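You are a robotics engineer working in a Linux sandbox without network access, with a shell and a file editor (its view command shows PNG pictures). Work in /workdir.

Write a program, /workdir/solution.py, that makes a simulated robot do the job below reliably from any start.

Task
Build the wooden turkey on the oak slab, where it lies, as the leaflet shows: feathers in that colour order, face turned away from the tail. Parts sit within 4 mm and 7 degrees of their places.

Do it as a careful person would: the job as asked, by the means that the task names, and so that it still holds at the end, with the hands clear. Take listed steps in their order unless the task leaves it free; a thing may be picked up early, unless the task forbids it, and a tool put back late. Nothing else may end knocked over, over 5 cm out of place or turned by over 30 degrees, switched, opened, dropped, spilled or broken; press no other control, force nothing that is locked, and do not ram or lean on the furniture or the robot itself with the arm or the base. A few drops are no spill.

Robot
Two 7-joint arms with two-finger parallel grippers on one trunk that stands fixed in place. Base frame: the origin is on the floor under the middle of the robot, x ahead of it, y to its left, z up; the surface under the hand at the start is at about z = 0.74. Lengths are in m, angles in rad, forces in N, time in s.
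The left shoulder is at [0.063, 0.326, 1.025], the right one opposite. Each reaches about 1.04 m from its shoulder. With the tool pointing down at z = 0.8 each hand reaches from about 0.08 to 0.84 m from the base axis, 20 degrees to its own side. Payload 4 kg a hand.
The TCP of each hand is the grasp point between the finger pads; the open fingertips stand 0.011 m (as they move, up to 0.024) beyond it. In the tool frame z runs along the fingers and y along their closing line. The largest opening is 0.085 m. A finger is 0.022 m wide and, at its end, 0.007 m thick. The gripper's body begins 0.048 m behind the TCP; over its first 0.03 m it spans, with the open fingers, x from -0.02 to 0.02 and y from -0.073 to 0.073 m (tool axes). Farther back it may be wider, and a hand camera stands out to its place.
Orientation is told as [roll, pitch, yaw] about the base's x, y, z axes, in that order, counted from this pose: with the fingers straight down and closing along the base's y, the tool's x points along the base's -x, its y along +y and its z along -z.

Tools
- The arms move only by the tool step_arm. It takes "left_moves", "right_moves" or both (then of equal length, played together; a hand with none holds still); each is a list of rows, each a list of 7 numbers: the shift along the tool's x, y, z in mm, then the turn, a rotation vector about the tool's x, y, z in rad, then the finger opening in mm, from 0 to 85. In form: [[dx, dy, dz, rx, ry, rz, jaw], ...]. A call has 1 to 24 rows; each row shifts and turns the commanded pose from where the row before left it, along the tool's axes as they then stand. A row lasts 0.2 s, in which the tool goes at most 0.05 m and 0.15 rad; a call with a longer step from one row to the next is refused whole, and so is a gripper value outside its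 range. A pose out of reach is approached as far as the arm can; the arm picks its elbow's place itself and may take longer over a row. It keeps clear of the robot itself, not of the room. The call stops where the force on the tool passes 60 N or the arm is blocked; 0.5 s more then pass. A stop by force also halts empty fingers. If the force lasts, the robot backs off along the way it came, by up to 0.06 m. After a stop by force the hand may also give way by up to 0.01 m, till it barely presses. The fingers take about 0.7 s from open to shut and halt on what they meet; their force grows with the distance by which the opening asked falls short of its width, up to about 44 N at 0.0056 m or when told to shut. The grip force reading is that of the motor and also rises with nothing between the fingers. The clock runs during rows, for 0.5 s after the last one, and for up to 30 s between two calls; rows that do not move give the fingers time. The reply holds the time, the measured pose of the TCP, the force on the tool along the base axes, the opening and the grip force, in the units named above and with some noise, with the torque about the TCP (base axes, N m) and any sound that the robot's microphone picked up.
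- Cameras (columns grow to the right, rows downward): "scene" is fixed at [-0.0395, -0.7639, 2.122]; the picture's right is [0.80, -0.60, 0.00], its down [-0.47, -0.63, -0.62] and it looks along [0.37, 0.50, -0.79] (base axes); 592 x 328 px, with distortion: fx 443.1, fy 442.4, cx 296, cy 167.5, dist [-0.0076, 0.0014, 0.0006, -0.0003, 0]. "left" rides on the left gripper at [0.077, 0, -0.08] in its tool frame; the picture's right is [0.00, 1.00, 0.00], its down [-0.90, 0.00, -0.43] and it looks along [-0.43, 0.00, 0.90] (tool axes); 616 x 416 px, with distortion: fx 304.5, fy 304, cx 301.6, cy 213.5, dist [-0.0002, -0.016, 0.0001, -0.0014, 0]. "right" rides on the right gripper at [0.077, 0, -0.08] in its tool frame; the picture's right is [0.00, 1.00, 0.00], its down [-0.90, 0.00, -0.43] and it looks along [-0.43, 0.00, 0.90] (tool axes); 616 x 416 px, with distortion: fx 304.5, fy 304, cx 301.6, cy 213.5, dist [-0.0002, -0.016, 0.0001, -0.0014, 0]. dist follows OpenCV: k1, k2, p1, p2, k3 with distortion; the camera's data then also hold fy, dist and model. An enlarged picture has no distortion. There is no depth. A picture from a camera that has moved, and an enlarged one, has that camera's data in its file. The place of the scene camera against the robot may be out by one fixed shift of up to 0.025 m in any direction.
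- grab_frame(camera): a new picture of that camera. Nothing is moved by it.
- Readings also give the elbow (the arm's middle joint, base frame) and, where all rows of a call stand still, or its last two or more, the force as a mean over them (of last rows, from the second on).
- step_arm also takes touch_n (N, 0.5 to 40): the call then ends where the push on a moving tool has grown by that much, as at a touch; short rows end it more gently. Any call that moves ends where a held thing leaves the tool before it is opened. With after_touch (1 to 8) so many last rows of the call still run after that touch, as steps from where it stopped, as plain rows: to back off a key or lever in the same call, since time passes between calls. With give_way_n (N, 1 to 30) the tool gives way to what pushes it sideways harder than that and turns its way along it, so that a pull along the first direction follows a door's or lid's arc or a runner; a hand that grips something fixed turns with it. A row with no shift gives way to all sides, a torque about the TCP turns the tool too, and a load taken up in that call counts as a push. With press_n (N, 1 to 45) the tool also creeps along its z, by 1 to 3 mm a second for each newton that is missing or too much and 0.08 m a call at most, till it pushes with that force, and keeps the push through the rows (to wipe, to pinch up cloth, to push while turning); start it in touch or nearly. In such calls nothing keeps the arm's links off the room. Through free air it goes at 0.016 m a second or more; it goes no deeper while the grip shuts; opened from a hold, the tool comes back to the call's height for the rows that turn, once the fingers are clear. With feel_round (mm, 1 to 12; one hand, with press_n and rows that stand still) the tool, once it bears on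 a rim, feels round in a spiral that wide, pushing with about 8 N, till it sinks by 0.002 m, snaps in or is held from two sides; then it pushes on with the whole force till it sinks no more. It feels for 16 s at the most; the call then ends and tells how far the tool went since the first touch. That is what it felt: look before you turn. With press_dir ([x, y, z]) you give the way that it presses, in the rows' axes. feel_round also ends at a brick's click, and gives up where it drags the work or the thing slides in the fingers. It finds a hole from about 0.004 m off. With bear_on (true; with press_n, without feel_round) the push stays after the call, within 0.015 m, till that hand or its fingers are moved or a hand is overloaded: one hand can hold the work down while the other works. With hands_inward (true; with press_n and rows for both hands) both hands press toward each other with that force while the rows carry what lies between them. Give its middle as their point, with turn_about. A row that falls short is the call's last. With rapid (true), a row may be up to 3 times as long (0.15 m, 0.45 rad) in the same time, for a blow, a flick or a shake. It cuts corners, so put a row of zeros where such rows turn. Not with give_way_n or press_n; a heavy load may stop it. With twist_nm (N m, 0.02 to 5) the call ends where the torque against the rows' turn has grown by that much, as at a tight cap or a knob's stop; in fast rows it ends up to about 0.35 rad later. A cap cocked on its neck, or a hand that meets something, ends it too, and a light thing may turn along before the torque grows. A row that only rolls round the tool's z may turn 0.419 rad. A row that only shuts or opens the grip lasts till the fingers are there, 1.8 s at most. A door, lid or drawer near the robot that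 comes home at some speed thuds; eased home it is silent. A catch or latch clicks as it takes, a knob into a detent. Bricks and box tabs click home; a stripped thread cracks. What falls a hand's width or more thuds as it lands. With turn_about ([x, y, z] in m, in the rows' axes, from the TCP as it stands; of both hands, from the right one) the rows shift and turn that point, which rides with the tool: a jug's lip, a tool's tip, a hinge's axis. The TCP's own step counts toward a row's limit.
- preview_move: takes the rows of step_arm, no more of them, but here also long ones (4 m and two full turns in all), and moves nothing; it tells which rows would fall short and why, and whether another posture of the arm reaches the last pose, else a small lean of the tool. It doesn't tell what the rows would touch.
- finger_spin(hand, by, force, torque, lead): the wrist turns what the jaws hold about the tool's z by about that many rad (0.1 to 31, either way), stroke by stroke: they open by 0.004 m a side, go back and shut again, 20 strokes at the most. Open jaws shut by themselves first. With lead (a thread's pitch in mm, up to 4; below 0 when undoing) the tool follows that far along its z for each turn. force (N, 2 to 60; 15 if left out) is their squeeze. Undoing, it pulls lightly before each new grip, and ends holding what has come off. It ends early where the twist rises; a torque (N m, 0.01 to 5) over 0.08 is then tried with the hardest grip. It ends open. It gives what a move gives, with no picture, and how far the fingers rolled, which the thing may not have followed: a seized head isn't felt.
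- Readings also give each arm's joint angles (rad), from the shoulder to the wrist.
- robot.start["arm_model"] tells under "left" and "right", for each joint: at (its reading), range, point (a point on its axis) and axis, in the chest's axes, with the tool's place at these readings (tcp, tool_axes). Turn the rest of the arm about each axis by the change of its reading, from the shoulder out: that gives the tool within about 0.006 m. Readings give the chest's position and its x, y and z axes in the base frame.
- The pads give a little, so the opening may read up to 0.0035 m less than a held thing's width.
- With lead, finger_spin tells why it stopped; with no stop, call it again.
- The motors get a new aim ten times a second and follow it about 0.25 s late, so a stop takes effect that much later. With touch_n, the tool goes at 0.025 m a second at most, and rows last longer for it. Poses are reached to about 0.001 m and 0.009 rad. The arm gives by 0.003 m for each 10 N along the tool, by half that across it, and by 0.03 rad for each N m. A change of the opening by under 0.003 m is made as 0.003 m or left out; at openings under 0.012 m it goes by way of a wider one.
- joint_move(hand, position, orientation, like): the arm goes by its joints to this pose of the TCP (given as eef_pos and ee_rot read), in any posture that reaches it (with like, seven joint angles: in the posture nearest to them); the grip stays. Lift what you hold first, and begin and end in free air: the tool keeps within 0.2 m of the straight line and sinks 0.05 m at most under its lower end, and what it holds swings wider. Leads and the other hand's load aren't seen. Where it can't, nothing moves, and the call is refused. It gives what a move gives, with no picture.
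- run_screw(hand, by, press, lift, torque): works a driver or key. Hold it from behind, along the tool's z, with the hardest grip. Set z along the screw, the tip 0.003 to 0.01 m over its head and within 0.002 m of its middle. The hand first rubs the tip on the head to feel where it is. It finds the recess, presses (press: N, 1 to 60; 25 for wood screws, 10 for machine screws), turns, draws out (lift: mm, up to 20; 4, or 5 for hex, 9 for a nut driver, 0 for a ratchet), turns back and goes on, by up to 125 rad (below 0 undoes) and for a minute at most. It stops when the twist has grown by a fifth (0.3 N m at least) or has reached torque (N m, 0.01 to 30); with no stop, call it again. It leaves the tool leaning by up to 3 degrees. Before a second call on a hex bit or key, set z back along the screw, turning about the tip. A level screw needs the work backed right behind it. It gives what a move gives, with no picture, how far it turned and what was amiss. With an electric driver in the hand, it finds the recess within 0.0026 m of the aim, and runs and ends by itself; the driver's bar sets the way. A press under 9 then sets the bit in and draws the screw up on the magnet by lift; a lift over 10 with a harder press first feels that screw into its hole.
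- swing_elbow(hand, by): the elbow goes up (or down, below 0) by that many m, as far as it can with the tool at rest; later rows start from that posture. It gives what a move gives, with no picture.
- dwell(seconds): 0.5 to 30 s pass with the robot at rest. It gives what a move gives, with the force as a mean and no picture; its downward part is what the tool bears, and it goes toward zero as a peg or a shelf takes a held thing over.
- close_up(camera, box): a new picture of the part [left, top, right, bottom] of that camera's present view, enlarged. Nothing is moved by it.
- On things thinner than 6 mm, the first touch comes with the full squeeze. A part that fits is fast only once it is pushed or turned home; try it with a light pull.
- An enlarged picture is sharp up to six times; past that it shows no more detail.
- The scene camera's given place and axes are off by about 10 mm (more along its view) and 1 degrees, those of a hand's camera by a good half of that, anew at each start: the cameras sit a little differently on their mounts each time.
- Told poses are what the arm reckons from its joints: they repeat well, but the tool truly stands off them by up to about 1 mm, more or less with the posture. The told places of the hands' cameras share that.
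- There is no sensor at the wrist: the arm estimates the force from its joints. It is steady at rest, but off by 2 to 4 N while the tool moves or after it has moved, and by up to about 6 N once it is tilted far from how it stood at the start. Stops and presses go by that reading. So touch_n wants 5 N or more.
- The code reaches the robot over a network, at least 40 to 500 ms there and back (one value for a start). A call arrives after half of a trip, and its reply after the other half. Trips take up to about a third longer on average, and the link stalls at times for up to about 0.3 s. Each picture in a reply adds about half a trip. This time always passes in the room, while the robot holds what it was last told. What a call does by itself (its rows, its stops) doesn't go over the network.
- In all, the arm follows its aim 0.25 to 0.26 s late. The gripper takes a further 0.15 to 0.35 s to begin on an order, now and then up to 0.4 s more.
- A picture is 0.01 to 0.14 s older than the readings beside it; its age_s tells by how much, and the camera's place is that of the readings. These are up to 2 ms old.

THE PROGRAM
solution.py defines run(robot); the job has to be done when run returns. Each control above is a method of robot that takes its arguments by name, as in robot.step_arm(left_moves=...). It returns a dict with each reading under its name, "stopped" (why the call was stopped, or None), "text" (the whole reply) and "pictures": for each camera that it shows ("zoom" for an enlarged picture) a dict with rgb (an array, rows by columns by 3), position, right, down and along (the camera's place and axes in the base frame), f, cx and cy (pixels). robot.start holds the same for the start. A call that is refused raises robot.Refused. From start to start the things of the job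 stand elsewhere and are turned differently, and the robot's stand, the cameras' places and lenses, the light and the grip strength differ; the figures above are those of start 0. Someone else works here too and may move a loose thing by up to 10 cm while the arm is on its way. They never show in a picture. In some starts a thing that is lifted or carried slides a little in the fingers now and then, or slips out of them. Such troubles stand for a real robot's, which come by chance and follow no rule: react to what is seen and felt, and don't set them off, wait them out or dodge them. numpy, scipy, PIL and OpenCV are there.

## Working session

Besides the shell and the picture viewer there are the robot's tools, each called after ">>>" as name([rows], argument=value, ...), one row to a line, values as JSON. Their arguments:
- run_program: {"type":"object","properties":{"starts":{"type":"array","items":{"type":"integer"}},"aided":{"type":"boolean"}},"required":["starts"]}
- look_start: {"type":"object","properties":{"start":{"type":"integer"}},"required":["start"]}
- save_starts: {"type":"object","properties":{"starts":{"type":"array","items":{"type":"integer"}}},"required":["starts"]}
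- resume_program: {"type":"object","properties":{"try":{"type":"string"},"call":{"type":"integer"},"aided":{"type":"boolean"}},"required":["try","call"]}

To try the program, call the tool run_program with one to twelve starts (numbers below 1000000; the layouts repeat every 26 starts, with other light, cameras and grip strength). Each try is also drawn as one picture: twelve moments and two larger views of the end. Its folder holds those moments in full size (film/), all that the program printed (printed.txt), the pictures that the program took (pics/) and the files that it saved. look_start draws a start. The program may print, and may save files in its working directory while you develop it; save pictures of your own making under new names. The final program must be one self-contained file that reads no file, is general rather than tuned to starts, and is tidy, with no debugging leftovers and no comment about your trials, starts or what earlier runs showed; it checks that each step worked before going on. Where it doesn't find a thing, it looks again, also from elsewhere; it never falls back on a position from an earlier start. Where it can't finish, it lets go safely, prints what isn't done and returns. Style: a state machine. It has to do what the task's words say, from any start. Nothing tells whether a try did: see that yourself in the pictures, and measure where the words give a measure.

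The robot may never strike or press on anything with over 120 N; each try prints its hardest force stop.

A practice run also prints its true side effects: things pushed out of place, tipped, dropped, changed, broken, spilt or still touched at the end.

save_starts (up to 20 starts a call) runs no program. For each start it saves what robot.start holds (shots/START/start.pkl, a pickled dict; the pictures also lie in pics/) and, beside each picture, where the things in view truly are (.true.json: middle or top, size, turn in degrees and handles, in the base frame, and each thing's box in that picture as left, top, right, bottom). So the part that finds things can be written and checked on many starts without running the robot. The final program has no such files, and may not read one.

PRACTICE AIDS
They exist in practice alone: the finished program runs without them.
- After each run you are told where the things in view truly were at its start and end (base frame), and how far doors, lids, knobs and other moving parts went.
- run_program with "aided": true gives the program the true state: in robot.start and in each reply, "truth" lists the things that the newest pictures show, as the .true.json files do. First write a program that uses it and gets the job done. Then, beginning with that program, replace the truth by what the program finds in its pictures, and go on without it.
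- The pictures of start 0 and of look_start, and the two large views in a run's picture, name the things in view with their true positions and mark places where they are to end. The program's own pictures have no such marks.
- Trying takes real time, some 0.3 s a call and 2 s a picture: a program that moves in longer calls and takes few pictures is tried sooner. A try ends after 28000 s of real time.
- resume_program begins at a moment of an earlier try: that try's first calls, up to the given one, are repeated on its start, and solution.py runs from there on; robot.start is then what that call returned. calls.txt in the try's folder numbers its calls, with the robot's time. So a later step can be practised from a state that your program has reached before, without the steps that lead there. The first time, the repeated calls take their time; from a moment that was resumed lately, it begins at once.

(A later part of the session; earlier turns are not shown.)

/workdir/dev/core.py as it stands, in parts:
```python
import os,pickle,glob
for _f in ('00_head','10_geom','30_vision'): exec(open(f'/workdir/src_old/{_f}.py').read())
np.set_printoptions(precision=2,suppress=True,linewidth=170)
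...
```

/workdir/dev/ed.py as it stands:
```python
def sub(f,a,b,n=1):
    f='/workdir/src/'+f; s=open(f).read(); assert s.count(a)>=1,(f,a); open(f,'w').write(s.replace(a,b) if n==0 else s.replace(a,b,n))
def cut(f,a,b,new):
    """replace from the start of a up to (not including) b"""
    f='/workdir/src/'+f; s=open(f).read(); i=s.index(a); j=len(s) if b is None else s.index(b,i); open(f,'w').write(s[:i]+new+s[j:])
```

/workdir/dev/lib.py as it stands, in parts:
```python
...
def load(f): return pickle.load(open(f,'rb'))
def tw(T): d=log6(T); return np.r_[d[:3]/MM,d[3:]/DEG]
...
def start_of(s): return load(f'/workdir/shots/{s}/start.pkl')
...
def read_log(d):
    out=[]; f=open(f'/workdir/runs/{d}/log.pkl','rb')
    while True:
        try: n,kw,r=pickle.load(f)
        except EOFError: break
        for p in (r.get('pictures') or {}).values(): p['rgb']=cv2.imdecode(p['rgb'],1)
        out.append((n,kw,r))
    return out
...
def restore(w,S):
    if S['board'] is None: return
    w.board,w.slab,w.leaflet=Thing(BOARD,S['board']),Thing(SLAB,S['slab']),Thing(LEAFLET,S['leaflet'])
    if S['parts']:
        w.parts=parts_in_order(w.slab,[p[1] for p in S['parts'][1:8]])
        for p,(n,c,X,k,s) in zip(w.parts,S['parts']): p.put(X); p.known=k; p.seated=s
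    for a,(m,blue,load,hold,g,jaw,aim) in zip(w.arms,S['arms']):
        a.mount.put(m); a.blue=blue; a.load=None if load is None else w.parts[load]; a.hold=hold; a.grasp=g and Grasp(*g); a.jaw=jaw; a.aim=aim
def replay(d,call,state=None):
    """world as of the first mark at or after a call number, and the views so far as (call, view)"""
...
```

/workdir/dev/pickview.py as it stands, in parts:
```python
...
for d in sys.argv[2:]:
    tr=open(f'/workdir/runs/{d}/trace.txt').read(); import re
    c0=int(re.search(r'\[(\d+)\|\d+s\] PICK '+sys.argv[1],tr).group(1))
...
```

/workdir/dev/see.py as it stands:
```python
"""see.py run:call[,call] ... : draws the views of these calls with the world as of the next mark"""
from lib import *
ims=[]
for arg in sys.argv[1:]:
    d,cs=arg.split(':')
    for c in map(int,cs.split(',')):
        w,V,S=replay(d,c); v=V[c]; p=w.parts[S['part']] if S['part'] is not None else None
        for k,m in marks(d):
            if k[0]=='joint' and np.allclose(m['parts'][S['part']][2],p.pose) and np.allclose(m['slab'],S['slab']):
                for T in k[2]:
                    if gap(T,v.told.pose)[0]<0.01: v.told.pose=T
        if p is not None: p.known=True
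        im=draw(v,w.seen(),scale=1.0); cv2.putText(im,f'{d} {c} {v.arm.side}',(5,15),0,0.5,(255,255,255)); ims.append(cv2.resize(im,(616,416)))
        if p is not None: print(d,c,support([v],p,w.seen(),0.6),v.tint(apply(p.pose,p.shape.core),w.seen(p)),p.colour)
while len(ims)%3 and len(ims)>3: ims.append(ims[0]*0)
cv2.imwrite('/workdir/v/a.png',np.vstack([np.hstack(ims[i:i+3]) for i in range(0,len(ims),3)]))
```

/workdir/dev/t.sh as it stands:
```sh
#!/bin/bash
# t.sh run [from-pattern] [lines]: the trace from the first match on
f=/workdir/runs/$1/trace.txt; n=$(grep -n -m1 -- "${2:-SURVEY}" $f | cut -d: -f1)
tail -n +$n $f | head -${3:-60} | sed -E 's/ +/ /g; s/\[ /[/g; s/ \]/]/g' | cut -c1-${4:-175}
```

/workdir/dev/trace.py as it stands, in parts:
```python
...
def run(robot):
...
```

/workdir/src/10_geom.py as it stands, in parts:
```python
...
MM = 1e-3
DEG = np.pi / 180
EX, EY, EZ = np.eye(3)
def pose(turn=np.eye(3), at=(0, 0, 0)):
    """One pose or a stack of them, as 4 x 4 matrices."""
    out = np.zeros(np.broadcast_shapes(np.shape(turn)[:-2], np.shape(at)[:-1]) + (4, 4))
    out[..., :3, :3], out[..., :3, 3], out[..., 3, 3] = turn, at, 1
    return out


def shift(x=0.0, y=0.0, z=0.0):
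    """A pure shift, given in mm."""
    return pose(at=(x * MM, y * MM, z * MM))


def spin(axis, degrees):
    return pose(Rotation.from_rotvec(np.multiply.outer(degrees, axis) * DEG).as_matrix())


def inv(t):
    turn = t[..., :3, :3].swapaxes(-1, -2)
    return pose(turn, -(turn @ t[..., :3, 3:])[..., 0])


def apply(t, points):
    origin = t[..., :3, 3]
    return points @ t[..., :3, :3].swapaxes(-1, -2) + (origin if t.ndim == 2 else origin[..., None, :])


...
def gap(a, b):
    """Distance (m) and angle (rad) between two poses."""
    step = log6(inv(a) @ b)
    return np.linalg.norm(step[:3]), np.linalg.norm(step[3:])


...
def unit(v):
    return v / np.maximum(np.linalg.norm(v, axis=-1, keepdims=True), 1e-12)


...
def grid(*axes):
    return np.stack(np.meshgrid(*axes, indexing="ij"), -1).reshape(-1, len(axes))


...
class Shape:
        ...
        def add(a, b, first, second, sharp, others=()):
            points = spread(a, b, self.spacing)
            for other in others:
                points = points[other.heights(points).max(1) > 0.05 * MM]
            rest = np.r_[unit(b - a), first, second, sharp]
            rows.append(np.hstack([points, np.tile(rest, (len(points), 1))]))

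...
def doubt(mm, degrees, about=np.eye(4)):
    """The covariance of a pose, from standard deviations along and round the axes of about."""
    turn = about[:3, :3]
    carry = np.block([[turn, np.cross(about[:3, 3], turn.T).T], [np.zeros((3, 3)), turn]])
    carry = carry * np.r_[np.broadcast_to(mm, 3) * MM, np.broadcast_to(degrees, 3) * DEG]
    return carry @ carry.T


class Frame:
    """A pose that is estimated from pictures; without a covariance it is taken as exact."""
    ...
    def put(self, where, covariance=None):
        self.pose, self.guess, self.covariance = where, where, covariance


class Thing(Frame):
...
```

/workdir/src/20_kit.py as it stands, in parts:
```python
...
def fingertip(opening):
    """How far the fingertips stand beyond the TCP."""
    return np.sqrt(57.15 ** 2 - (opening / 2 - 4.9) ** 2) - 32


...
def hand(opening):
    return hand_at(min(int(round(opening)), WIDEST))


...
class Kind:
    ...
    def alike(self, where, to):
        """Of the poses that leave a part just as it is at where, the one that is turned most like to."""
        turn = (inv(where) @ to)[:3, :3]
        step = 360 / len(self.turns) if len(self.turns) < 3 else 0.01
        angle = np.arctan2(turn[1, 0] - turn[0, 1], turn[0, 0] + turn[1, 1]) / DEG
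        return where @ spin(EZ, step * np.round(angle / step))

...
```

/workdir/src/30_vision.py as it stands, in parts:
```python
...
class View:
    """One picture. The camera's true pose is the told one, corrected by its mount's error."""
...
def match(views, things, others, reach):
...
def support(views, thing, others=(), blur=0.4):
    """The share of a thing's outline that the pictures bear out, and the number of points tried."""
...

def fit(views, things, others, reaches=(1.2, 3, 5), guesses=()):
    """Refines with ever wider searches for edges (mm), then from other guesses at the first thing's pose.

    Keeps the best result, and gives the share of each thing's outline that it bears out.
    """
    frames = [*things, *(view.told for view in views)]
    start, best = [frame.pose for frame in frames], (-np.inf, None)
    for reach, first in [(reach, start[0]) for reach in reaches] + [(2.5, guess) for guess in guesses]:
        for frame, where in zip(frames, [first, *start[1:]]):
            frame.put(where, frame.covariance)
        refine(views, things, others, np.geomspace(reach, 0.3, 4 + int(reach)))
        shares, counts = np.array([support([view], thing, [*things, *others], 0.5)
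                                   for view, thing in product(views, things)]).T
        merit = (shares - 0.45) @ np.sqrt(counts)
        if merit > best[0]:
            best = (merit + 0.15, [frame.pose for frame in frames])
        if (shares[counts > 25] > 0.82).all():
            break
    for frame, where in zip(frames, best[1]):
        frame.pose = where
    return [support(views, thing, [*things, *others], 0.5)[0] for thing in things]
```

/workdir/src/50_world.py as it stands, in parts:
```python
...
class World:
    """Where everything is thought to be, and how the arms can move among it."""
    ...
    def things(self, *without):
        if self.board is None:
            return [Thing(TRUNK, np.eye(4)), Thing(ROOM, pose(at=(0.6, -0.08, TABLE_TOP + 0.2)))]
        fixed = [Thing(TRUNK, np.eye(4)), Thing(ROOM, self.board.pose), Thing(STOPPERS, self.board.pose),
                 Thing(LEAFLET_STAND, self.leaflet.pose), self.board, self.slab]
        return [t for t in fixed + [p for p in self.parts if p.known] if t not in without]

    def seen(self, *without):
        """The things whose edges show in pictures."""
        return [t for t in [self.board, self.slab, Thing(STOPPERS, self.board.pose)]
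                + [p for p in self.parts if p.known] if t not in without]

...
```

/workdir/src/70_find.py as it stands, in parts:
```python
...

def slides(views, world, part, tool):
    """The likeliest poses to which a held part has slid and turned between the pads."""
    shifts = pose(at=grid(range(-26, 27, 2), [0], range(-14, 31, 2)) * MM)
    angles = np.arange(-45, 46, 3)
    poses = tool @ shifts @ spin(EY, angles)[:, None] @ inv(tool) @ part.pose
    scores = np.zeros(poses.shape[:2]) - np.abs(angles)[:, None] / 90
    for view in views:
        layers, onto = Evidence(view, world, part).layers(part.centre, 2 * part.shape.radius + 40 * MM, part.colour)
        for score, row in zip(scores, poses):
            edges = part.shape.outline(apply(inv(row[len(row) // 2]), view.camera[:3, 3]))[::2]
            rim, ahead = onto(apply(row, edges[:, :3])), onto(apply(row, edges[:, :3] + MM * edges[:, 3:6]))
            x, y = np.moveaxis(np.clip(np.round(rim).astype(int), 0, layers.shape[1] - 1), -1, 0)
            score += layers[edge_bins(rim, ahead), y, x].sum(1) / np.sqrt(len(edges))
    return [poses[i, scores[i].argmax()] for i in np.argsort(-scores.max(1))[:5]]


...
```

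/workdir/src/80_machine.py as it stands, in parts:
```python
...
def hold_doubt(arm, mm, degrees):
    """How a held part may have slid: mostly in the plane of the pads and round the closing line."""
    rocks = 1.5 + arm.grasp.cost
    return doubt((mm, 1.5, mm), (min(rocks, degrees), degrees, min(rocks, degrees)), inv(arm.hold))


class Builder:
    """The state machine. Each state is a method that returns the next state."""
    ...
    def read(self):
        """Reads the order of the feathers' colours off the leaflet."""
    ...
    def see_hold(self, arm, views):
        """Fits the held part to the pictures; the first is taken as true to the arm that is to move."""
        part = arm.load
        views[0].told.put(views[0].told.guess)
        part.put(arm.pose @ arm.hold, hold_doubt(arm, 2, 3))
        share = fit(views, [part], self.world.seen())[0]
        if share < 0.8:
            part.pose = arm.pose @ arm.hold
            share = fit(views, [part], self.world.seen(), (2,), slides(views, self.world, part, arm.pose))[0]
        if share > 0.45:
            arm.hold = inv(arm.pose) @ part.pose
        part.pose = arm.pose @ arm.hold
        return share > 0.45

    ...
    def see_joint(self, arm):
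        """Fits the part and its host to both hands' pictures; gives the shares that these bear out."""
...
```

View /workdir/v/a.png

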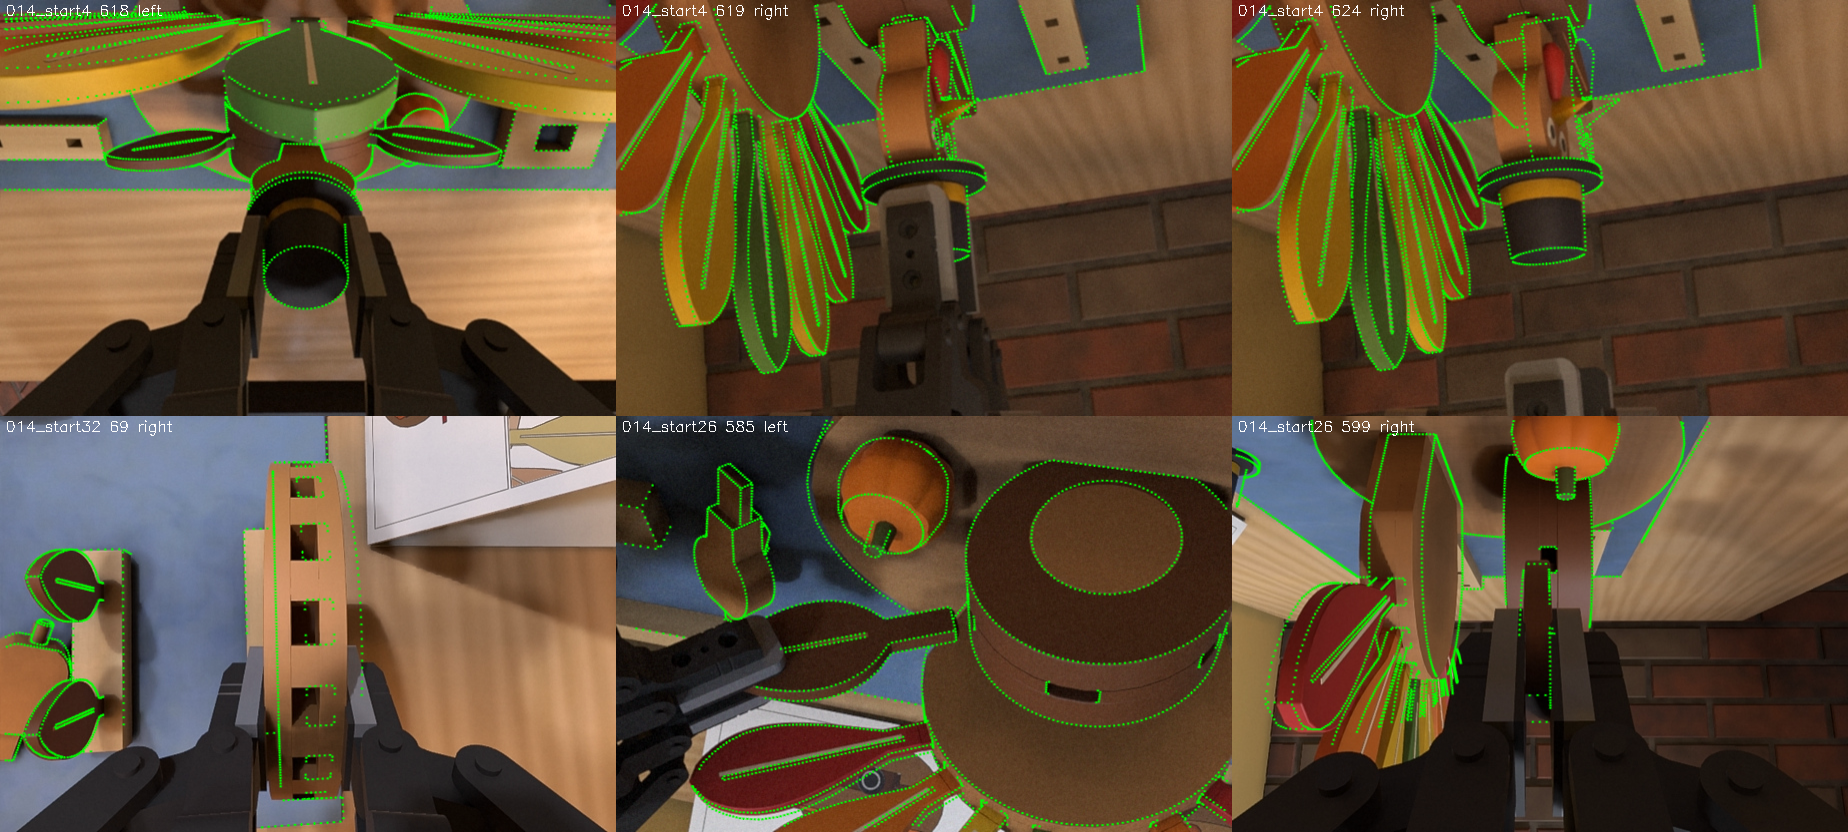

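```bash
cd /workdir && cat src/10_geom.py | sed -n 1,130p
```

```text
# ---------------------------------------------------------------- geometry

MM = 1e-3
DEG = np.pi / 180
EX, EY, EZ = np.eye(3)


def pose(turn=np.eye(3), at=(0, 0, 0)):
    """One pose or a stack of them, as 4 x 4 matrices."""
    out = np.zeros(np.broadcast_shapes(np.shape(turn)[:-2], np.shape(at)[:-1]) + (4, 4))
    out[..., :3, :3], out[..., :3, 3], out[..., 3, 3] = turn, at, 1
    return out


def shift(x=0.0, y=0.0, z=0.0):
    """A pure shift, given in mm."""
    return pose(at=(x * MM, y * MM, z * MM))


def spin(axis, degrees):
    return pose(Rotation.from_rotvec(np.multiply.outer(degrees, axis) * DEG).as_matrix())


def inv(t):
    turn = t[..., :3, :3].swapaxes(-1, -2)
    return pose(turn, -(turn @ t[..., :3, 3:])[..., 0])


def apply(t, points):
    origin = t[..., :3, 3]
    return points @ t[..., :3, :3].swapaxes(-1, -2) + (origin if t.ndim == 2 else origin[..., None, :])


def exp6(step):
    return pose(cv2.Rodrigues(np.array(step[3:], float))[0], step[:3])


def log6(t):
    return np.r_[t[:3, 3], Rotation.from_matrix(t[:3, :3]).as_rotvec()]


def gap(a, b):
    """Distance (m) and angle (rad) between two poses."""
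    step = log6(inv(a) @ b)
    return np.linalg.norm(step[:3]), np.linalg.norm(step[3:])


def between(a, b, share):
    return a @ exp6(share * log6(inv(a) @ b))


def unit(v):
    return v / np.maximum(np.linalg.norm(v, axis=-1, keepdims=True), 1e-12)


def facing(way):
    """Poses at the origin whose z axes point along way."""
    z = unit(np.asarray(way, float))
    x = unit(np.cross(np.where(np.abs(z[..., 1:2]) < 0.9, EY, EX), z))
    return pose(np.stack([x, np.cross(z, x), z], -1))


def plumb(t):
    """The turn nearest to that of a pose whose z axis points straight up."""
    return spin(EZ, np.arctan2(t[1, 0] - t[0, 1], t[0, 0] + t[1, 1]) / DEG)


def spread(a, b, spacing):
    count = max(1, round(np.linalg.norm(b - a) / spacing))
    return a + np.outer((np.arange(count) + 0.5) / count, b - a)


def thin_out(rows, count):
    return rows[::max(1, len(rows) // count)]


def all_ways(count):
    """Directions spread evenly over the sphere."""
    z, angle = 1 - (2 * np.arange(count) + 1) / count, np.arange(count) * np.pi * (3 - np.sqrt(5))
    return np.c_[np.sqrt(1 - z * z) * np.cos(angle), np.sqrt(1 - z * z) * np.sin(angle), z]


def grid(*axes):
    return np.stack(np.meshgrid(*axes, indexing="ij"), -1).reshape(-1, len(axes))


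SIGHTS = all_ways(300)


class Solid:
    """The convex hull of some points given in mm."""

    def __init__(self, points):
        self.hull = ConvexHull(np.asarray(points, float) * MM)
        self.corners = self.hull.points[self.hull.vertices]
        self.low, self.high = self.corners.min(0), self.corners.max(0)
        bounds = np.c_[np.r_[-np.eye(3), np.eye(3)], np.r_[self.low, -self.high]]
        self.planes = np.unique(np.vstack([self.hull.equations, bounds]).round(6), axis=0)
        self.centre = (self.low + self.high) / 2
        self.radius = np.linalg.norm(self.corners - self.centre, axis=1).max()

    def edges(self):
        hull, normals = self.hull, self.hull.equations[:, :3]
        for i, (triangle, others) in enumerate(zip(hull.simplices, hull.neighbors)):
            for k, j in enumerate(others):
                if j > i and normals[i] @ normals[j] < 1 - 1e-6:
                    a, b = hull.points[np.delete(triangle, k)]
                    yield a, b, normals[i], normals[j]

    def heights(self, points):
        """How far the points lie outside each face."""
        return points @ self.planes[:, :3].T + self.planes[:, 3]

    def crosses(self, starts, ends):
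        """Which of the straight lines pass through the solid, more than grazing it."""
        first, last = self.heights(starts) + 0.15 * MM, self.heights(ends) + 0.15 * MM
        share = first / np.where(first == last, 1e-12, first - last)
        enter, leave = np.where(first > 0, share, 0).max(1), np.where(last > 0, share, 1).min(1)
        return (enter < leave) & ~((first > 0) & (last > 0)).any(1)

    def skin(self, spacing):
        """Points all over the surface."""
        points = [self.corners] + [spread(a, b, spacing) for a, b, first, second in self.edges()
                                   if first @ second < 0.75]
        for a, b, c in self.hull.points[self.hull.simplices]:
            n = int(max(np.linalg.norm(b - a), np.linalg.norm(c - a), np.linalg.norm(c - b)) / spacing) + 1
            i, j = np.nonzero(np.add.outer(np.arange(n + 1), np.arange(n + 1)) <= n)
            points.append(a + np.outer(i / n, b - a) + np.outer(j / n, c - a))
        points = np.vstack(points)
        return points[np.unique(np.round((points - self.centre) / spacing), axis=0, return_index=True)[1]]
```

```bash
cd /workdir && cat > dev/tries.py <<'E'
import re,glob,sys,numpy as np
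from collections import defaultdict
D=defaultdict(list)
for f in sorted(glob.glob(f'/workdir/runs/{sys.argv[1]}*/trace.txt')):
    n=0;k=0
    for l in open(f):
        m=re.match(r'\[.*\] (\w+) (.*)',l)
        if m:
            if m.group(1)=='INSERT': n+=1
            if m.group(1)=='RELEASE': k+=1; D[m.group(2).split()[-1]].append(n); n=0
for k,v in D.items(): print(k,''.join(map(str,v)))
E
python3 dev/tries.py 014
```

```text
tail 11111111
feather 21111111116111121111113211111111111211111141111111111111
body 11111111
pumpkin 11111111
wing 711111111111111
head 111211
hat 1111111
```

```bash
cd /workdir && sed -n 70,100p dev/lib.py; cat dev/ed.py; cat > /tmp/e1.py <<'E'
from ed import *
sub('70_find','''def slides(views, world, part, tool):
    """The likeliest poses to which a held part has slid and turned between the pads."""
    shifts = pose(at=grid(range(-26, 27, 2), [0], range(-14, 31, 2)) * MM)
    angles = np.arange(-45, 46, 3)
    poses = tool @ shifts @ spin(EY, angles)[:, None] @ inv(tool) @ part.pose
''','''def squared(part, hold, opening):
    """The holds into which the pads may have turned and centred a part; first the one that best fits the opening."""
    closing, pinch, found = hold[1, :3], shift(z=fingertip(opening) - 6), []
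    for flat in closing, closing * EX, closing * EY, closing * (EY + EZ):
        axis = hold[:3, :3] @ unit(flat)
        angle = np.arccos(min(axis[1], 1)) / DEG
        turned_hold = pinch @ spin(unit(np.cross(axis, EY)), angle) @ inv(pinch) @ hold
        x, y, z = apply(turned_hold, part.shape.fine_skin).T / MM
        y = y[(np.abs(x) < 11) & (z < fingertip(opening))]
        if len(y) and angle < 55:
            found.append((abs(np.ptp(y) - opening) + 0.03 * angle, shift(y=-(y.min() + y.max()) / 2) @ turned_hold))
    holds = []
    for _, option in sorted(found, key=lambda item: item[0]):
        holds += [option] if all(gap(option, other)[1] > 8 * DEG for other in holds) else []
    return holds or [hold]


def slides(views, world, part, tool, hold):
    """The likeliest poses to which a held part has slid and turned between the pads."""
    shifts = pose(at=grid(range(-26, 27, 2), [0], range(-14, 31, 2)) * MM)
    angles = np.arange(-45, 46, 3)
    poses = tool @ shifts @ spin(EY, angles)[:, None] @ hold
''')
sub('30_vision','''def fit(views, things, others, reaches=(1.2, 3, 5), guesses=()):
    """Refines with ever wider searches for edges (mm), then from other guesses at the first thing's pose.

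    Keeps the best result, and gives the share of each thing's outline that it bears out.
    """''','''def fit(views, things, others, reaches=(1.2, 3, 5), guesses=(), odds=0.0):
    """Refines with ever wider searches for edges (mm), then from other guesses at the first thing's pose.

    Keeps the best result, where a guess has to win by the odds, and gives the share of each thing's
    outline that it bears out.
    """''')
sub('30_vision','''    for reach, first in [(reach, start[0]) for reach in reaches] + [(2.5, guess) for guess in guesses]:''','''    for reach, first, handicap in [(reach, start[0], 0) for reach in reaches] + [(2.5, g, odds) for g in guesses]:''')
sub('30_vision','''merit = (shares - 0.45) @ np.sqrt(counts)
''','''merit = (shares - 0.45) @ np.sqrt(counts) - handicap
        if globals().get('DBG'): print('      ',round(merit+handicap,2),shares,counts)
''')
cut('80_machine','''        part.put(arm.pose @ arm.hold, hold_doubt(arm, 2, 3))
        share = fit(views, [part], self.world.seen())[0]''','''        part.pose = arm.pose @ arm.hold
        return share > 0.45''','''        holds = squared(part, arm.hold, arm.opening)
        part.put(arm.pose @ holds[0], hold_doubt(arm, 2, 3))
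        share = fit(views, [part], self.world.seen())[0]
        if share < 0.8:
            guesses = [guess for hold in holds[:2] for guess in slides(views, self.world, part, arm.pose, hold)]
            share = fit(views, [part], self.world.seen(), (1.2,), guesses, 1.5)[0]
        arm.hold = inv(arm.pose) @ part.pose if share > 0.45 else holds[0]
''')
E
./py /tmp/e1.py; sed -n '/def see_hold/,/def decide/p' src/80_machine.py
```

```text
        if 'refused' in r: continue
        if n in('grab_frame','close_up'):
            if k>call-40:
                a=w.left if kw['camera']=='left' else w.right; p=list(r['pictures'].values())[0]; p['rgb']=cv2.imdecode(p['rgb'],1); v=rig.view(a,p); v.arm=a; V.append((k,v))
        else: rig.note(r,w.left if 'left_moves' in kw or kw.get('hand')=='left' else w.right,None)
    restore(w,S)
    for k,v in V: v.blue=v.arm.blue
    return w,dict(V),S
def sub(f,a,b,n=1):
    f='/workdir/src/'+f; s=open(f).read(); assert s.count(a)>=1,(f,a); open(f,'w').write(s.replace(a,b) if n==0 else s.replace(a,b,n))
def cut(f,a,b,new):
    """replace from the start of a up to (not including) b"""
    f='/workdir/src/'+f; s=open(f).read(); i=s.index(a); j=len(s) if b is None else s.index(b,i); open(f,'w').write(s[:i]+new+s[j:])
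    def see_hold(self, arm, views):
        """Fits the held part to the pictures; the first is taken as true to the arm that is to move."""
        part = arm.load
        views[0].told.put(views[0].told.guess)
        part.put(arm.pose @ arm.hold, hold_doubt(arm, 2, 3))
        share = fit(views, [part], self.world.seen())[0]
        if share < 0.8:
            part.pose = arm.pose @ arm.hold
            share = fit(views, [part], self.world.seen(), (2,), slides(views, self.world, part, arm.pose))[0]
        if share > 0.45:
            arm.hold = inv(arm.pose) @ part.pose
        part.pose = arm.pose @ arm.hold
        return share > 0.45

    def decide(self):Traceback (most recent call last):
  File "/tmp/e1.py", line 2, in <module>
    sub('70_find','''def slides(views, world, part, tool):
    ~~~^^^^^^^^^^^^^^^^^^^^^^^^^^^^^^^^^^^^^^^^^^^^^^^^^^^
        """The likeliest poses to which a held part has slid and turned between the pads."""
        ^^^^^^^^^^^^^^^^^^^^^^^^^^^^^^^^^^^^^^^^^^^^^^^^^^^^^^^^^^^^^^^^^^^^^^^^^^^^^^^^^^^^
    ...<24 lines>...
        poses = tool @ shifts @ spin(EY, angles)[:, None] @ hold
        ^^^^^^^^^^^^^^^^^^^^^^^^^^^^^^^^^^^^^^^^^^^^^^^^^^^^^^^^
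    ''')
    ^^^^
  File "/workdir/dev/ed.py", line 2, in sub
    f='/workdir/src/'+f; s=open(f).read(); assert s.count(a)>=1,(f,a); open(f,'w').write(s.replace(a,b) if n==0 else s.replace(a,b,n))
                           ~~~~^^^
FileNotFoundError: [Errno 2] No such file or directory: '/workdir/src/70_find'
```

```bash
cd /workdir && sed -i "s#f='/workdir/src/'+f;#f='/workdir/src/'+f.removesuffix('.py')+'.py';#" dev/ed.py && ./py /tmp/e1.py; cat > dev/holdtest.py <<'E'
"""holdtest.py run[:call] ... re-runs see_hold at the logged places"""
from lib import *
import lib,re
for arg in sys.argv[1:]:
    d,*cs=arg.split(':'); k=0; calls=[]; L=read_log(d); names=[]
    for n,kw,r in L[1:]:
        if n=='mark':
            if kw[0]=='see_hold': calls.append((k,kw[1],len(names)))
        else: k+=1; names.append(n)
    if cs: calls=[c for c in calls if str(c[0]) in cs[0].split(',')]; lib.DBG=1
    done=set()
    for c,side,_ in calls:
        if c in done: continue
        done.add(c)
        w,V,S=replay(d,c,'see_hold'); b=Builder.__new__(Builder); b.world=w; arm=getattr(w,side); p=arm.load
        views=[V[c-1],V[c]] if c-1 in V and V[c-1].arm is not V[c].arm else [V[c]]
        if len(views)==2: views[1].told.put(views[1].told.guess,doubt(1.5,0.12))
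        h=arm.hold; t=time.time(); sq=squared(p,h,arm.opening); ok=b.see_hold(arm,views); sh=support(views,p,w.seen(),0.6)
        mv=tw(arm.hold@inv(h)); res=tw(arm.hold@inv(sq[0]))
        if cs or sh[0]<0.82 or np.abs(mv).max()>4 or np.abs(res).max()>3: print(d,c,p.name,len(views),'share',np.round(sh,2),'moved',mv.round(0),'from squared',res.round(1),len(sq),round(time.time()-t,1))
E
./py dev/holdtest.py 014_start26:238,599,671,679 014_start32:69 014_start8:358,461 014_start28:495
```

```text
       3.37 [0.9] [56.]
014_start26 599 wing 1 share [ 0.92 56.  ] moved [0. 0. 0. 0. 1. 1.] from squared [ 0.1 -1.2  0.5 -1.   0.8  0.2] 1 0.1
       7.03 [0.94] [205.]
014_start26 671 head 1 share [  0.95 205.  ] moved [ -2.  -9.   5. -26.   6. -12.] from squared [-0.9  2.2  3.5  4.1  5.8  0.6] 3 0.1
       4.25 [0.44 0.77] [162. 183.]
       13.62 [0.96 0.95] [163. 204.]
014_start26 679 head 2 share [  0.96 367.  ] moved [ -4. -10.   3. -26.   6. -12.] from squared [-3.7  1.6  1.6  3.9  5.6  0.7] 3 0.3
       7.61 [0.94] [238.]
014_start32 69 tail 1 share [  0.96 238.  ] moved [-0. -3.  0. -3.  0. -0.] from squared [-0.2  1.4  0.1  0.1  0.  -0.1] 1 0.2
       -2.04 [0.23 0.54] [297. 378.]
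       2.46 [0.46 0.57] [295. 362.]
       2.74 [0.48 0.57] [299. 351.]
       3.13 [0.51 0.56] [299. 348.]
       9.8 [0.88 0.55] [332. 360.]
       10.63 [0.89 0.59] [331. 362.]
       10.39 [0.89 0.58] [331. 364.]
       10.46 [0.89 0.58] [328. 335.]
       2.36 [0.48 0.56] [338. 304.]
014_start8 358 body 2 share [  0.77 693.  ] moved [ 0.  1. 17.  1.  1. -0.] from squared [ 0.3  1.2 17.2  1.1  0.6  0. ] 1 4.7
       1.99 [0.67 0.48] [ 50. 213.]
       3.37 [0.84 0.48] [ 59. 216.]
       3.93 [0.74 0.56] [ 61. 215.]
       4.6 [0.78 0.58] [ 64. 217.]
       9.65 [0.72 0.95] [ 53. 237.]
       9.7 [0.73 0.95] [ 53. 237.]
       9.53 [0.71 0.95] [ 53. 235.]
       7.72 [0.52 0.92] [ 52. 241.]
       10.23 [0.76 0.95] [ 65. 239.]
014_start8 461 wing 2 share [  0.93 304.  ] moved [-4.  0. 14. -3. -2. -5.] from squared [-4.  -0.5 14.5 -4.  -2.4 -2.4] 1 2.3
       -0.83 [0.39] [205.]
       -1.02 [0.38] [210.]
       6.71 [0.92] [201.]
014_start28 495 head 1 share [  0.94 201.  ] moved [ 10.  -9.   0.  -8. -11.  15.] from squared [  9.9   3.8   1.2   6.4 -10.6  -3.7] 3 0.2
```

```bash
cd /workdir && nproc; for r in 014_start4 014_start8 014_start26 014_start27 014_start28 014_start32 014_start43 014_start48; do (./py dev/holdtest.py $r > /tmp/h_$r.txt 2>&1 &) ; done; sleep 100; while pgrep -f holdtest >/dev/null; do sleep 5; done; cat /tmp/h_014*.txt | sed -E 's/ +/ /g; s/\[ /[/g; s/ \]/]/g' | cut -c1-150
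```

```text
2
014_start26 82 red feather 1 share [0.9 64.] moved [-1. 0. 2. -2. 3. 1.] from squared [-0.7 0.7 1.7 -1.6 3.1 0.7] 1 0.3
014_start26 88 red feather 2 share [0.73 261.] moved [2. -1. -2. 4. 1. -1.] from squared [1.9 -0.6 -1.7 2.2 0.5 -0.5] 1 12.7
014_start26 237 yellow feather 2 share [0.91 388.] moved [3. -0. 24. 0. 0. -0.] from squared [2.8 -0.2 23.5 0.2 0.4 -0.2] 1 13.8
014_start26 241 yellow feather 2 share [0.53 343.] moved [-3. 1. -2. -4. 3. -1.] from squared [-2.5 0.2 -1.8 -0.1 3.3 -0.9] 1 12.9
014_start26 245 yellow feather 2 share [0.57 381.] moved [1. -0. -3. -1. 1. 1.] from squared [0.6 -1.1 -3.4 3.3 1.3 3.2] 1 7.0
014_start26 419 body 1 share [0.92 392.] moved [1. -0. 4. -1. -10. -0.] from squared [1.3 -0.5 4.1 -0.9 -10.5 -0.4] 1 1.8
014_start26 602 wing 2 share [0.94 269.] moved [23. 3. -13. 3. -14. 3.] from squared [22.7 0.1 -13.2 2.6 -13.7 2.5] 1 2.2
014_start26 671 head 1 share [0.95 205.] moved [-2. -9. 5. -26. 6. -12.] from squared [-0.9 2.2 3.5 4.1 5.8 0.6] 3 0.1
014_start26 679 head 2 share [0.96 367.] moved [-4. -10. 3. -26. 6. -12.] from squared [-3.7 1.6 1.6 3.9 5.6 0.7] 3 0.2
014_start26 680 head 1 share [0.95 207.] moved [-8. -8. 12. -29. -24. -1.] from squared [-6.5 1.2 10. 1.6 -26.9 -9.1] 3 2.2
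014_start26 685 head 2 share [0.49 396.] moved [2. -3. -1. -7. -0. 4.] from squared [1.6 -3.1 -1. -6.8 -0.5 4.2] 2 5.4
014_start28 388 pumpkin 1 share [0.79 155.] moved [0. 0. 0. -0. -1. -1.] from squared [0.2 0.2 0.4 -0.3 -1.3 -0.7] 1 6.0
014_start28 410 pumpkin 2 share [0.81 211.] moved [2. 0. -2. 1. -2. -1.] from squared [1.8 0.4 -2. 0.8 -1.7 -0.7] 2 20.2
014_start28 495 head 1 share [0.94 201.] moved [10. -9. 0. -8. -11. 15.] from squared [9.9 3.8 1.2 6.4 -10.6 -3.7] 3 1.1
014_start28 502 head 2 share [0.95 378.] moved [2. -11. -0. -6. 1. 12.] from squared [2.2 3. 1. 7. 1.3 -2.8] 3 0.8
014_start28 509 head 1 share [0.95 203.] moved [-0. -2. 0. -9. 0. -2.] from squared [-0.3 -2.3 0.2 -9.3 0. -2.] 1 0.4
014_start32 74 tail 2 share [0.96 563.] moved [18. -0. 3. 0. -20. 0.] from squared [18.2 1.5 2.8 0.2 -20. 0.] 1 13.1
014_start32 435 pumpkin 1 share [0.82 148.] moved [0. 2. 0. 0. 1. 0.] from squared [0.4 1.4 0.3 0.2 0.9 0.1] 1 5.3
014_start32 475 wing 1 share [0.88 57.] moved [1. 0. -1. -1. -0. 3.] from squared [0.7 0.2 -0.8 -0.9 -0.1 3.3] 1 0.4
014_start32 565 head 1 share [0.93 244.] moved [0. -0. -0. -6. 0. -4.] from squared [0.4 0.1 -0.2 -5.9 0.2 -3.8] 2 0.6
014_start4 150 yellow feather 1 share [0.94 78.] moved [3. 1. -3. 0. -0. 0.] from squared [3.3 -0.1 -2.9 0.1 -0. 0.5] 1 0.2
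014_start4 500 head 1 share [0.81 203.] moved [0. 4. 2. 10. 2. -1.] from squared [0.5 -3.2 1.7 -6.5 2. 5.7] 2 12.7
014_start4 576 head 2 share [0.75 245.] moved [-1. -0. -1. -1. 0. 0.] from squared [-0.6 -1.2 -1.4 -0.7 0.2 1.3] 1 8.1
014_start4 579 head 2 share [0.77 244.] moved [-0. 4. -0. 0. -1. -0.] from squared [-0.2 2.6 -0.5 0.4 -0.8 1.] 1 3.4
014_start4 582 head 2 share [0.79 234.] moved [-1. 2. -0. 1. -1. -0.] from squared [-0.8 1.5 -0.3 1.4 -1.3 0.9] 1 3.3
014_start43 482 wing 1 share [0.97 178.] moved [-2. 1. 1. 0. 4. -1.] from squared [-1.8 0.6 1.4 -0.1 3.6 -1.] 1 0.4
014_start48 369 body 1 share [0.86 100.] moved [2. 1. -1. 1. -5. 0.] from squared [2.3 1. -0.8 0.6 -5.5 0.] 1 1.3
014_start48 375 body 2 share [0.87 528.] moved [-0. -2. 1. -0. 5. -0.] from squared [-0.3 -0.7 0.9 -0.2 5.2 -0.1] 1 3.1
014_start48 376 body 1 share [0.84 99.] moved [4. 0. -4. -0. -7. -1.] from squared [4.1 -0.8 -4.2 0. -6.9 -1.1] 1 11.5
014_start48 380 body 2 share [0.89 505.] moved [4. -1. -2. -0. -2. -1.] from squared [3.7 -0.9 -1.7 0.2 -2.3 -0.3] 1 3.4
014_start48 387 body 1 share [0.87 422.] moved [-1. 1. 1. -0. 6. 0.] from squared [-0.9 0. 0.6 -0.1 5.5 0.2] 2 0.7
014_start48 539 head 1 share [0.95 217.] moved [1. 6. 3. 9. 0. -7.] from squared [1.2 -3.1 3. -8.5 0.4 3.9] 2 0.5
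014_start8 358 body 2 share [0.77 693.] moved [0. 1. 17. 1. 1. -0.] from squared [0.3 1.2 17.2 1.1 0.6 0.] 1 22.3
014_start8 416 wing 2 share [0.93 230.] moved [1. 1. -3. 0. -0. 1.] from squared [0.8 -0.1 -3.2 0.2 -0.2 1.] 1 0.4
014_start8 461 wing 2 share [0.93 304.] moved [-4. 0. 14. -3. -2. -5.] from squared [-4. -0.5 14.5 -4. -2.4 -2.4] 1 4.7
```

```bash
cd /workdir && dev/t.sh 014_start26 "\[235|" 16 170; ./py dev/holdtest.py 014_start26:241,88; cd dev; python3 see.py 014_start26:236,237,240,241,87,88 >/dev/null
```

```text
[235|427s] AIM yellow feather
 hold True 0.59 moved(tool axes) [-0.31 -0.36 -1.94 -0.03 0.38 -0.39]
 joint[237] [0.55 0.82] tip [8.13 3.05 23.03] rot [0.81 -3.95 -0.27] part [7.07 2.14 1.79 0.77 -4.1 -0.79] host [0.56 0.57 -0.08]
 hold True 0.53 moved(tool axes) [1.58 -0.78 -0.41 -0.08 -0.63 1.78]
 joint[241] [0.49 0.82] tip [2.13 7.23 16.09] rot [2.59 0.03 -1.87] part [0.46 4.33 -0.36 2.78 0.05 -1.69] host [-0.39 -1.54 3.72]
 hold True 0.89 moved(tool axes) [0.47 0.2 19.43 -2.3 -1.25 -1.61]
 joint[245] [0.87 0.87] tip [-2.81 -2.03 -0.23] rot [1.01 2.09 1.8] part [-5.61 -0.32 -18.74 1.26 2.51 1.83] host [-0.15 0.06 -4.3]
 joint[249] [0.9 0.84] tip [-3.88 -0.66 4.69] rot [-0.38 1.53 -0.2] part [-3.02 -0.33 -0.8 -0.51 1.54 -0.04] host [-0.03 -0.22 -1.8]
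[251|453s] INSERT yellow feather
 before push: tip [-0.04 -0.53 1.66]
 push 4.5 None tip [0.56 0.05 -4.4] F [-0. 0.23 1.14]
 push 20.5 None tip [-0.23 -0.12 -19.02] F [0.1 -0.02 5.09]
 joint[261] [0.92 0.85] tip [-0.04 -0.02 -19.17] rot [-0.22 -0.16 -1.04] part [0.19 -0.92 2.07 -0.23 0.26 -1.04] host [-0.12 -0.45 2.48]
[261|464s] RELEASE yellow feather
 joint[266] [0.9 0.9] tip [-0.1 -0.55 -19.04] rot [-2.58 -0.18 -0.35] part [-0.14 -0.57 0.08 -2.26 -0. 0.78] host [-0.09 -0.18 0.01]
[266|470s] CHOOSE yellow feather
       6.36 [0.89 0.63] [ 67. 224.]
       6.99 [0.9  0.67] [ 72. 221.]
       7.1 [0.91 0.67] [ 72. 219.]
       5.92 [0.88 0.66] [ 42. 219.]
       2.1 [0.68 0.43] [118. 302.]
       -0.87 [0.51 0.36] [121. 303.]
       2.44 [0.76 0.43] [ 72. 139.]
       0.24 [0.68 0.36] [ 62. 282.]
       2.02 [0.76 0.42] [ 68. 311.]
014_start26 88 red feather 2 share [  0.73 261.  ] moved [ 2. -1. -2.  4.  1. -1.] from squared [ 1.9 -0.6 -1.7  2.2  0.5 -0.5] 1 3.1
       1.02 [0.69 0.38] [ 86. 265.]
       1.68 [0.69 0.42] [ 84. 260.]
       1.0 [0.7  0.34] [120. 271.]
       1.8 [0.71 0.42] [ 83. 260.]
       -2.68 [0.52 0.27] [ 94. 325.]
       -2.28 [0.59 0.25] [ 90. 325.]
       -3.31 [0.49 0.25] [100. 325.]
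       -3.01 [0.52 0.24] [ 93. 311.]
       1.78 [0.81 0.35] [ 93. 266.]
014_start26 241 yellow feather 2 share [  0.53 343.  ] moved [-3.  1. -2. -4.  3. -1.] from squared [-2.5  0.2 -1.8 -0.1  3.3 -0.9] 1 2.9
```

View /workdir/v/a.png

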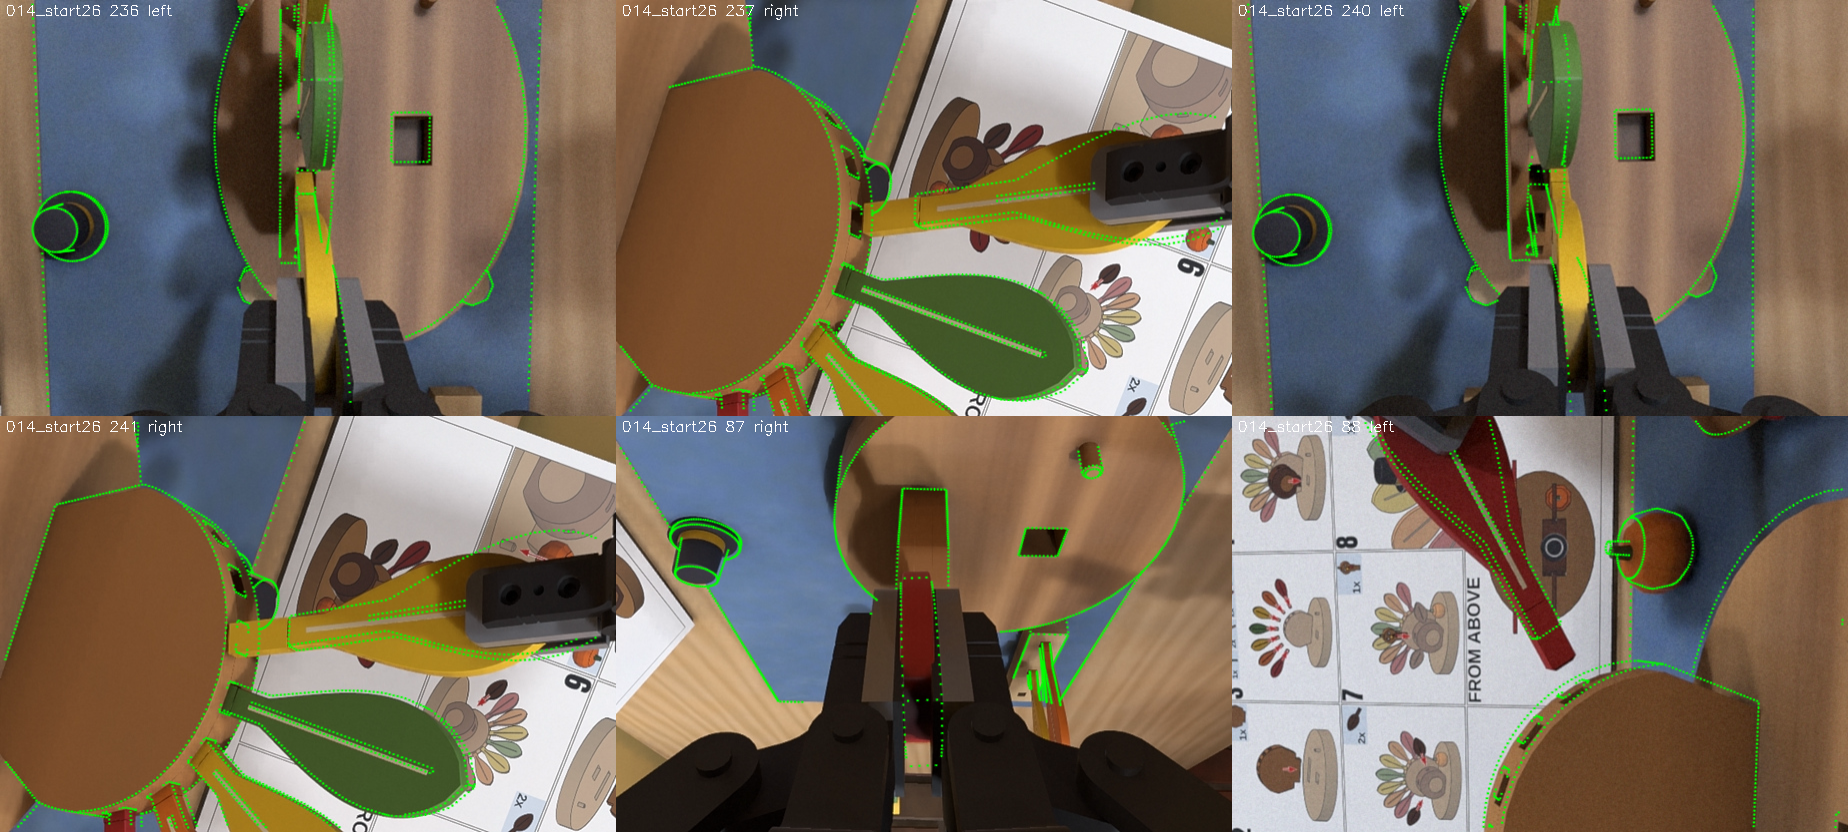

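```bash
cd /workdir && dev/t.sh 014_start26 "\[86|" 8 170; cat > dev/mkcases.py <<'E'
"""collects two-view AIM situations with a good fit"""
from lib import *
cases=[]
for d in sys.argv[1:]:
    tr=open(f'/workdir/runs/{d}/trace.txt').read(); import re
    for m in re.finditer(r'\] AIM (.*)\n(?:   hold.*\n)?   joint\[(\d+)\] \[([\d. ]+)\]',tr):
        sh=list(map(float,m.group(3).split()))
        if min(sh)>0.75: cases.append((d,int(m.group(2)),m.group(1)))
rng=np.random.default_rng(0); out=[]; by={}
for c in cases: by.setdefault(c[2].split()[-1],[]).append(c)
for k,v in by.items():
    for i in rng.permutation(len(v))[:10 if k=='feather' else 5]:
        d,c,name=v[i]; w,V,S=replay(d,c,'joint'); arm=next(a for a in w.arms if a.load)
        pics=[(dict(rgb=V[j].rgb,f=V[j].focal[0],fy=V[j].focal[1],cx=V[j].middle[0]+.5,cy=V[j].middle[1]+.5),V[j].told.pose,V[j].arm.side) for j in (c-1,c)]
        out.append((d,c,S,[(a.pose,a.joints,a.opening) for a in w.arms],pics))
pickle.dump(out,open('/tmp/cases.pkl','wb')); print(len(out))
E
cat > dev/slidetest.py <<'E'
from lib import *
import lib
C=load('/tmp/cases.pkl'); part,parts=int(sys.argv[1]),int(sys.argv[2]); bad=0;n=0;t0=time.time()
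for ci,(d,c,S,arms,pics) in enumerate(C):
    if ci%parts!=part: continue
    rng=np.random.default_rng(ci); w=World(start_of(int(d.split('start')[1])%26)); restore(w,S)
    for a,(P,J,O) in zip(w.arms,arms): a.pose,a.joints,a.opening=P,J,O
    b=Builder.__new__(Builder); b.world=w; arm=next(a for a in w.arms if a.load); p=b.part=arm.load; H=arm.hold; host=p.host.pose; res=[]
    for trial in range(3):
        def zoom(a,*k):
            pic,T,side=next(x for x in pics if x[2]==a.side)
            return View(pic,Frame(T,doubt(1,0.1)),a.mount,[Thing(hand(a.opening).jaws,a.pose),*a.other.things()],a.blue)
        b.rig=type('R',(),dict(zoom=staticmethod(zoom)))
        g=arm.pose[:3,:3].T@-EZ; g[1]=0; g=unit(unit(g)+rng.normal(0,0.25,3)*(1,0,1))*rng.uniform(6,24)
        piv=shift(z=fingertip(arm.opening)-10); E=shift(*g)@piv@spin(EY,rng.normal(0,5))@inv(piv)
        arm.hold=inv(E)@H; p.pose=arm.pose@arm.hold; p.host.pose=host
        sh=b.see_joint(arm); e=tw(inv(p.kind.alike(arm.hold,H))@H); ok=np.linalg.norm(e[:3])<2; n+=1; bad+=not ok
        if not ok: res.append(f'slide {np.linalg.norm(g):.0f} err {np.linalg.norm(e[:3]):.0f} {np.round(sh,2)}')
    if res: print(d,c,p.name,res)
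print('bad',bad,'of',n,'time',round((time.time()-t0)/n,1))
E
./py dev/mkcases.py 014_start4 014_start8 014_start26 014_start27 014_start28 014_start32 014_start43 014_start48 && (OMP_NUM_THREADS=1 ./py dev/slidetest.py 0 2 > /tmp/s0 2>&1 & OMP_NUM_THREADS=1 ./py dev/slidetest.py 1 2 > /tmp/s1 2>&1; wait; cat /tmp/s0 /tmp/s1 | cut -c1-170)
```

```text
[86|193s] AIM red feather
 hold True 0.78 moved(tool axes) [1.62 -1.82 -1.27 -0.5 -0.64 -0.49]
 joint[88] [0.89 0.91] tip [0.68 -1.85 12.36] rot [0.35 0.32 0.95] part [2.01 -0.85 -3.29 0.02 0.01 0.61] host [-0.02 -4.87 3.47]
 joint[92] [0.9 0.92] tip [0.82 -0.39 8.56] rot [0.1 -0.41 -0.31] part [0.71 1.39 -1.63 0.14 -0.32 0.05] host [-0.06 2.19 0.69]
 joint[96] [0.91 0.91] tip [2.32 -0.38 3.57] rot [-0.35 -1.47 0.07] part [2.4 -2.86 -1.99 -0.73 -1.51 0.03] host [0.01 -0.02 -2.33]
 joint[100] [0.94 0.93] tip [0.69 0.52 3.89] rot [-0.03 -0.18 0.76] part [0.4 -0.49 -2.89 0.34 -0.27 0.22] host [0.09 2.55 -1.87]
[100|206s] INSERT red feather
 before push: tip [-0.11 -0.41 1.14]
40
014_start32 79 tail ['slide 7 err 4 [0.81 0.78]']
014_start27 310 yellow feather ['slide 13 err 13 [0.55 0.89]', 'slide 18 err 21 [0.6  0.89]']
014_start26 135 orange feather ['slide 20 err 20 [0.66 0.82]', 'slide 9 err 9 [0.76 0.84]']
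014_start27 163 yellow feather ['slide 9 err 7 [0.89 0.92]', 'slide 11 err 14 [0.56 0.93]']
014_start8 135 orange feather ['slide 21 err 7 [0.81 0.84]']
014_start27 586 head ['slide 18 err 19 [0.51 0.88]', 'slide 15 err 18 [0.51 0.89]']
014_start48 590 hat ['slide 13 err 3 [0.66 0.39]', 'slide 23 err 5 [0.83 0.86]']
bad 12 of 60 time 3.6
014_start43 64 tail ['slide 16 err 6 [0.76 0.82]', 'slide 19 err 5 [0.77 0.9 ]']
014_start4 251 orange feather ['slide 24 err 2 [0.91 0.86]']
014_start48 108 red feather ['slide 10 err 5 [0.93 0.94]', 'slide 20 err 4 [0.93 0.93]', 'slide 14 err 5 [0.93 0.93]']
014_start48 125 red feather ['slide 6 err 2 [0.93 0.94]']
014_start32 277 green feather ['slide 11 err 20 [0.58 0.84]', 'slide 14 err 2 [0.94 0.93]']
014_start43 384 body ['slide 7 err 3 [0.65 0.84]', 'slide 12 err 4 [0.72 0.53]']
014_start26 607 wing ['slide 8 err 7 [0.9  0.55]', 'slide 20 err 2 [0.92 0.85]']
014_start48 466 wing ['slide 12 err 3 [0.94 0.85]', 'slide 11 err 4 [0.92 0.83]', 'slide 22 err 3 [0.94 0.85]']
014_start48 558 head ['slide 11 err 11 [0.58 0.76]']
014_start4 640 hat ['slide 12 err 5 [0.71 0.81]']
bad 18 of 60 time 4.0
```

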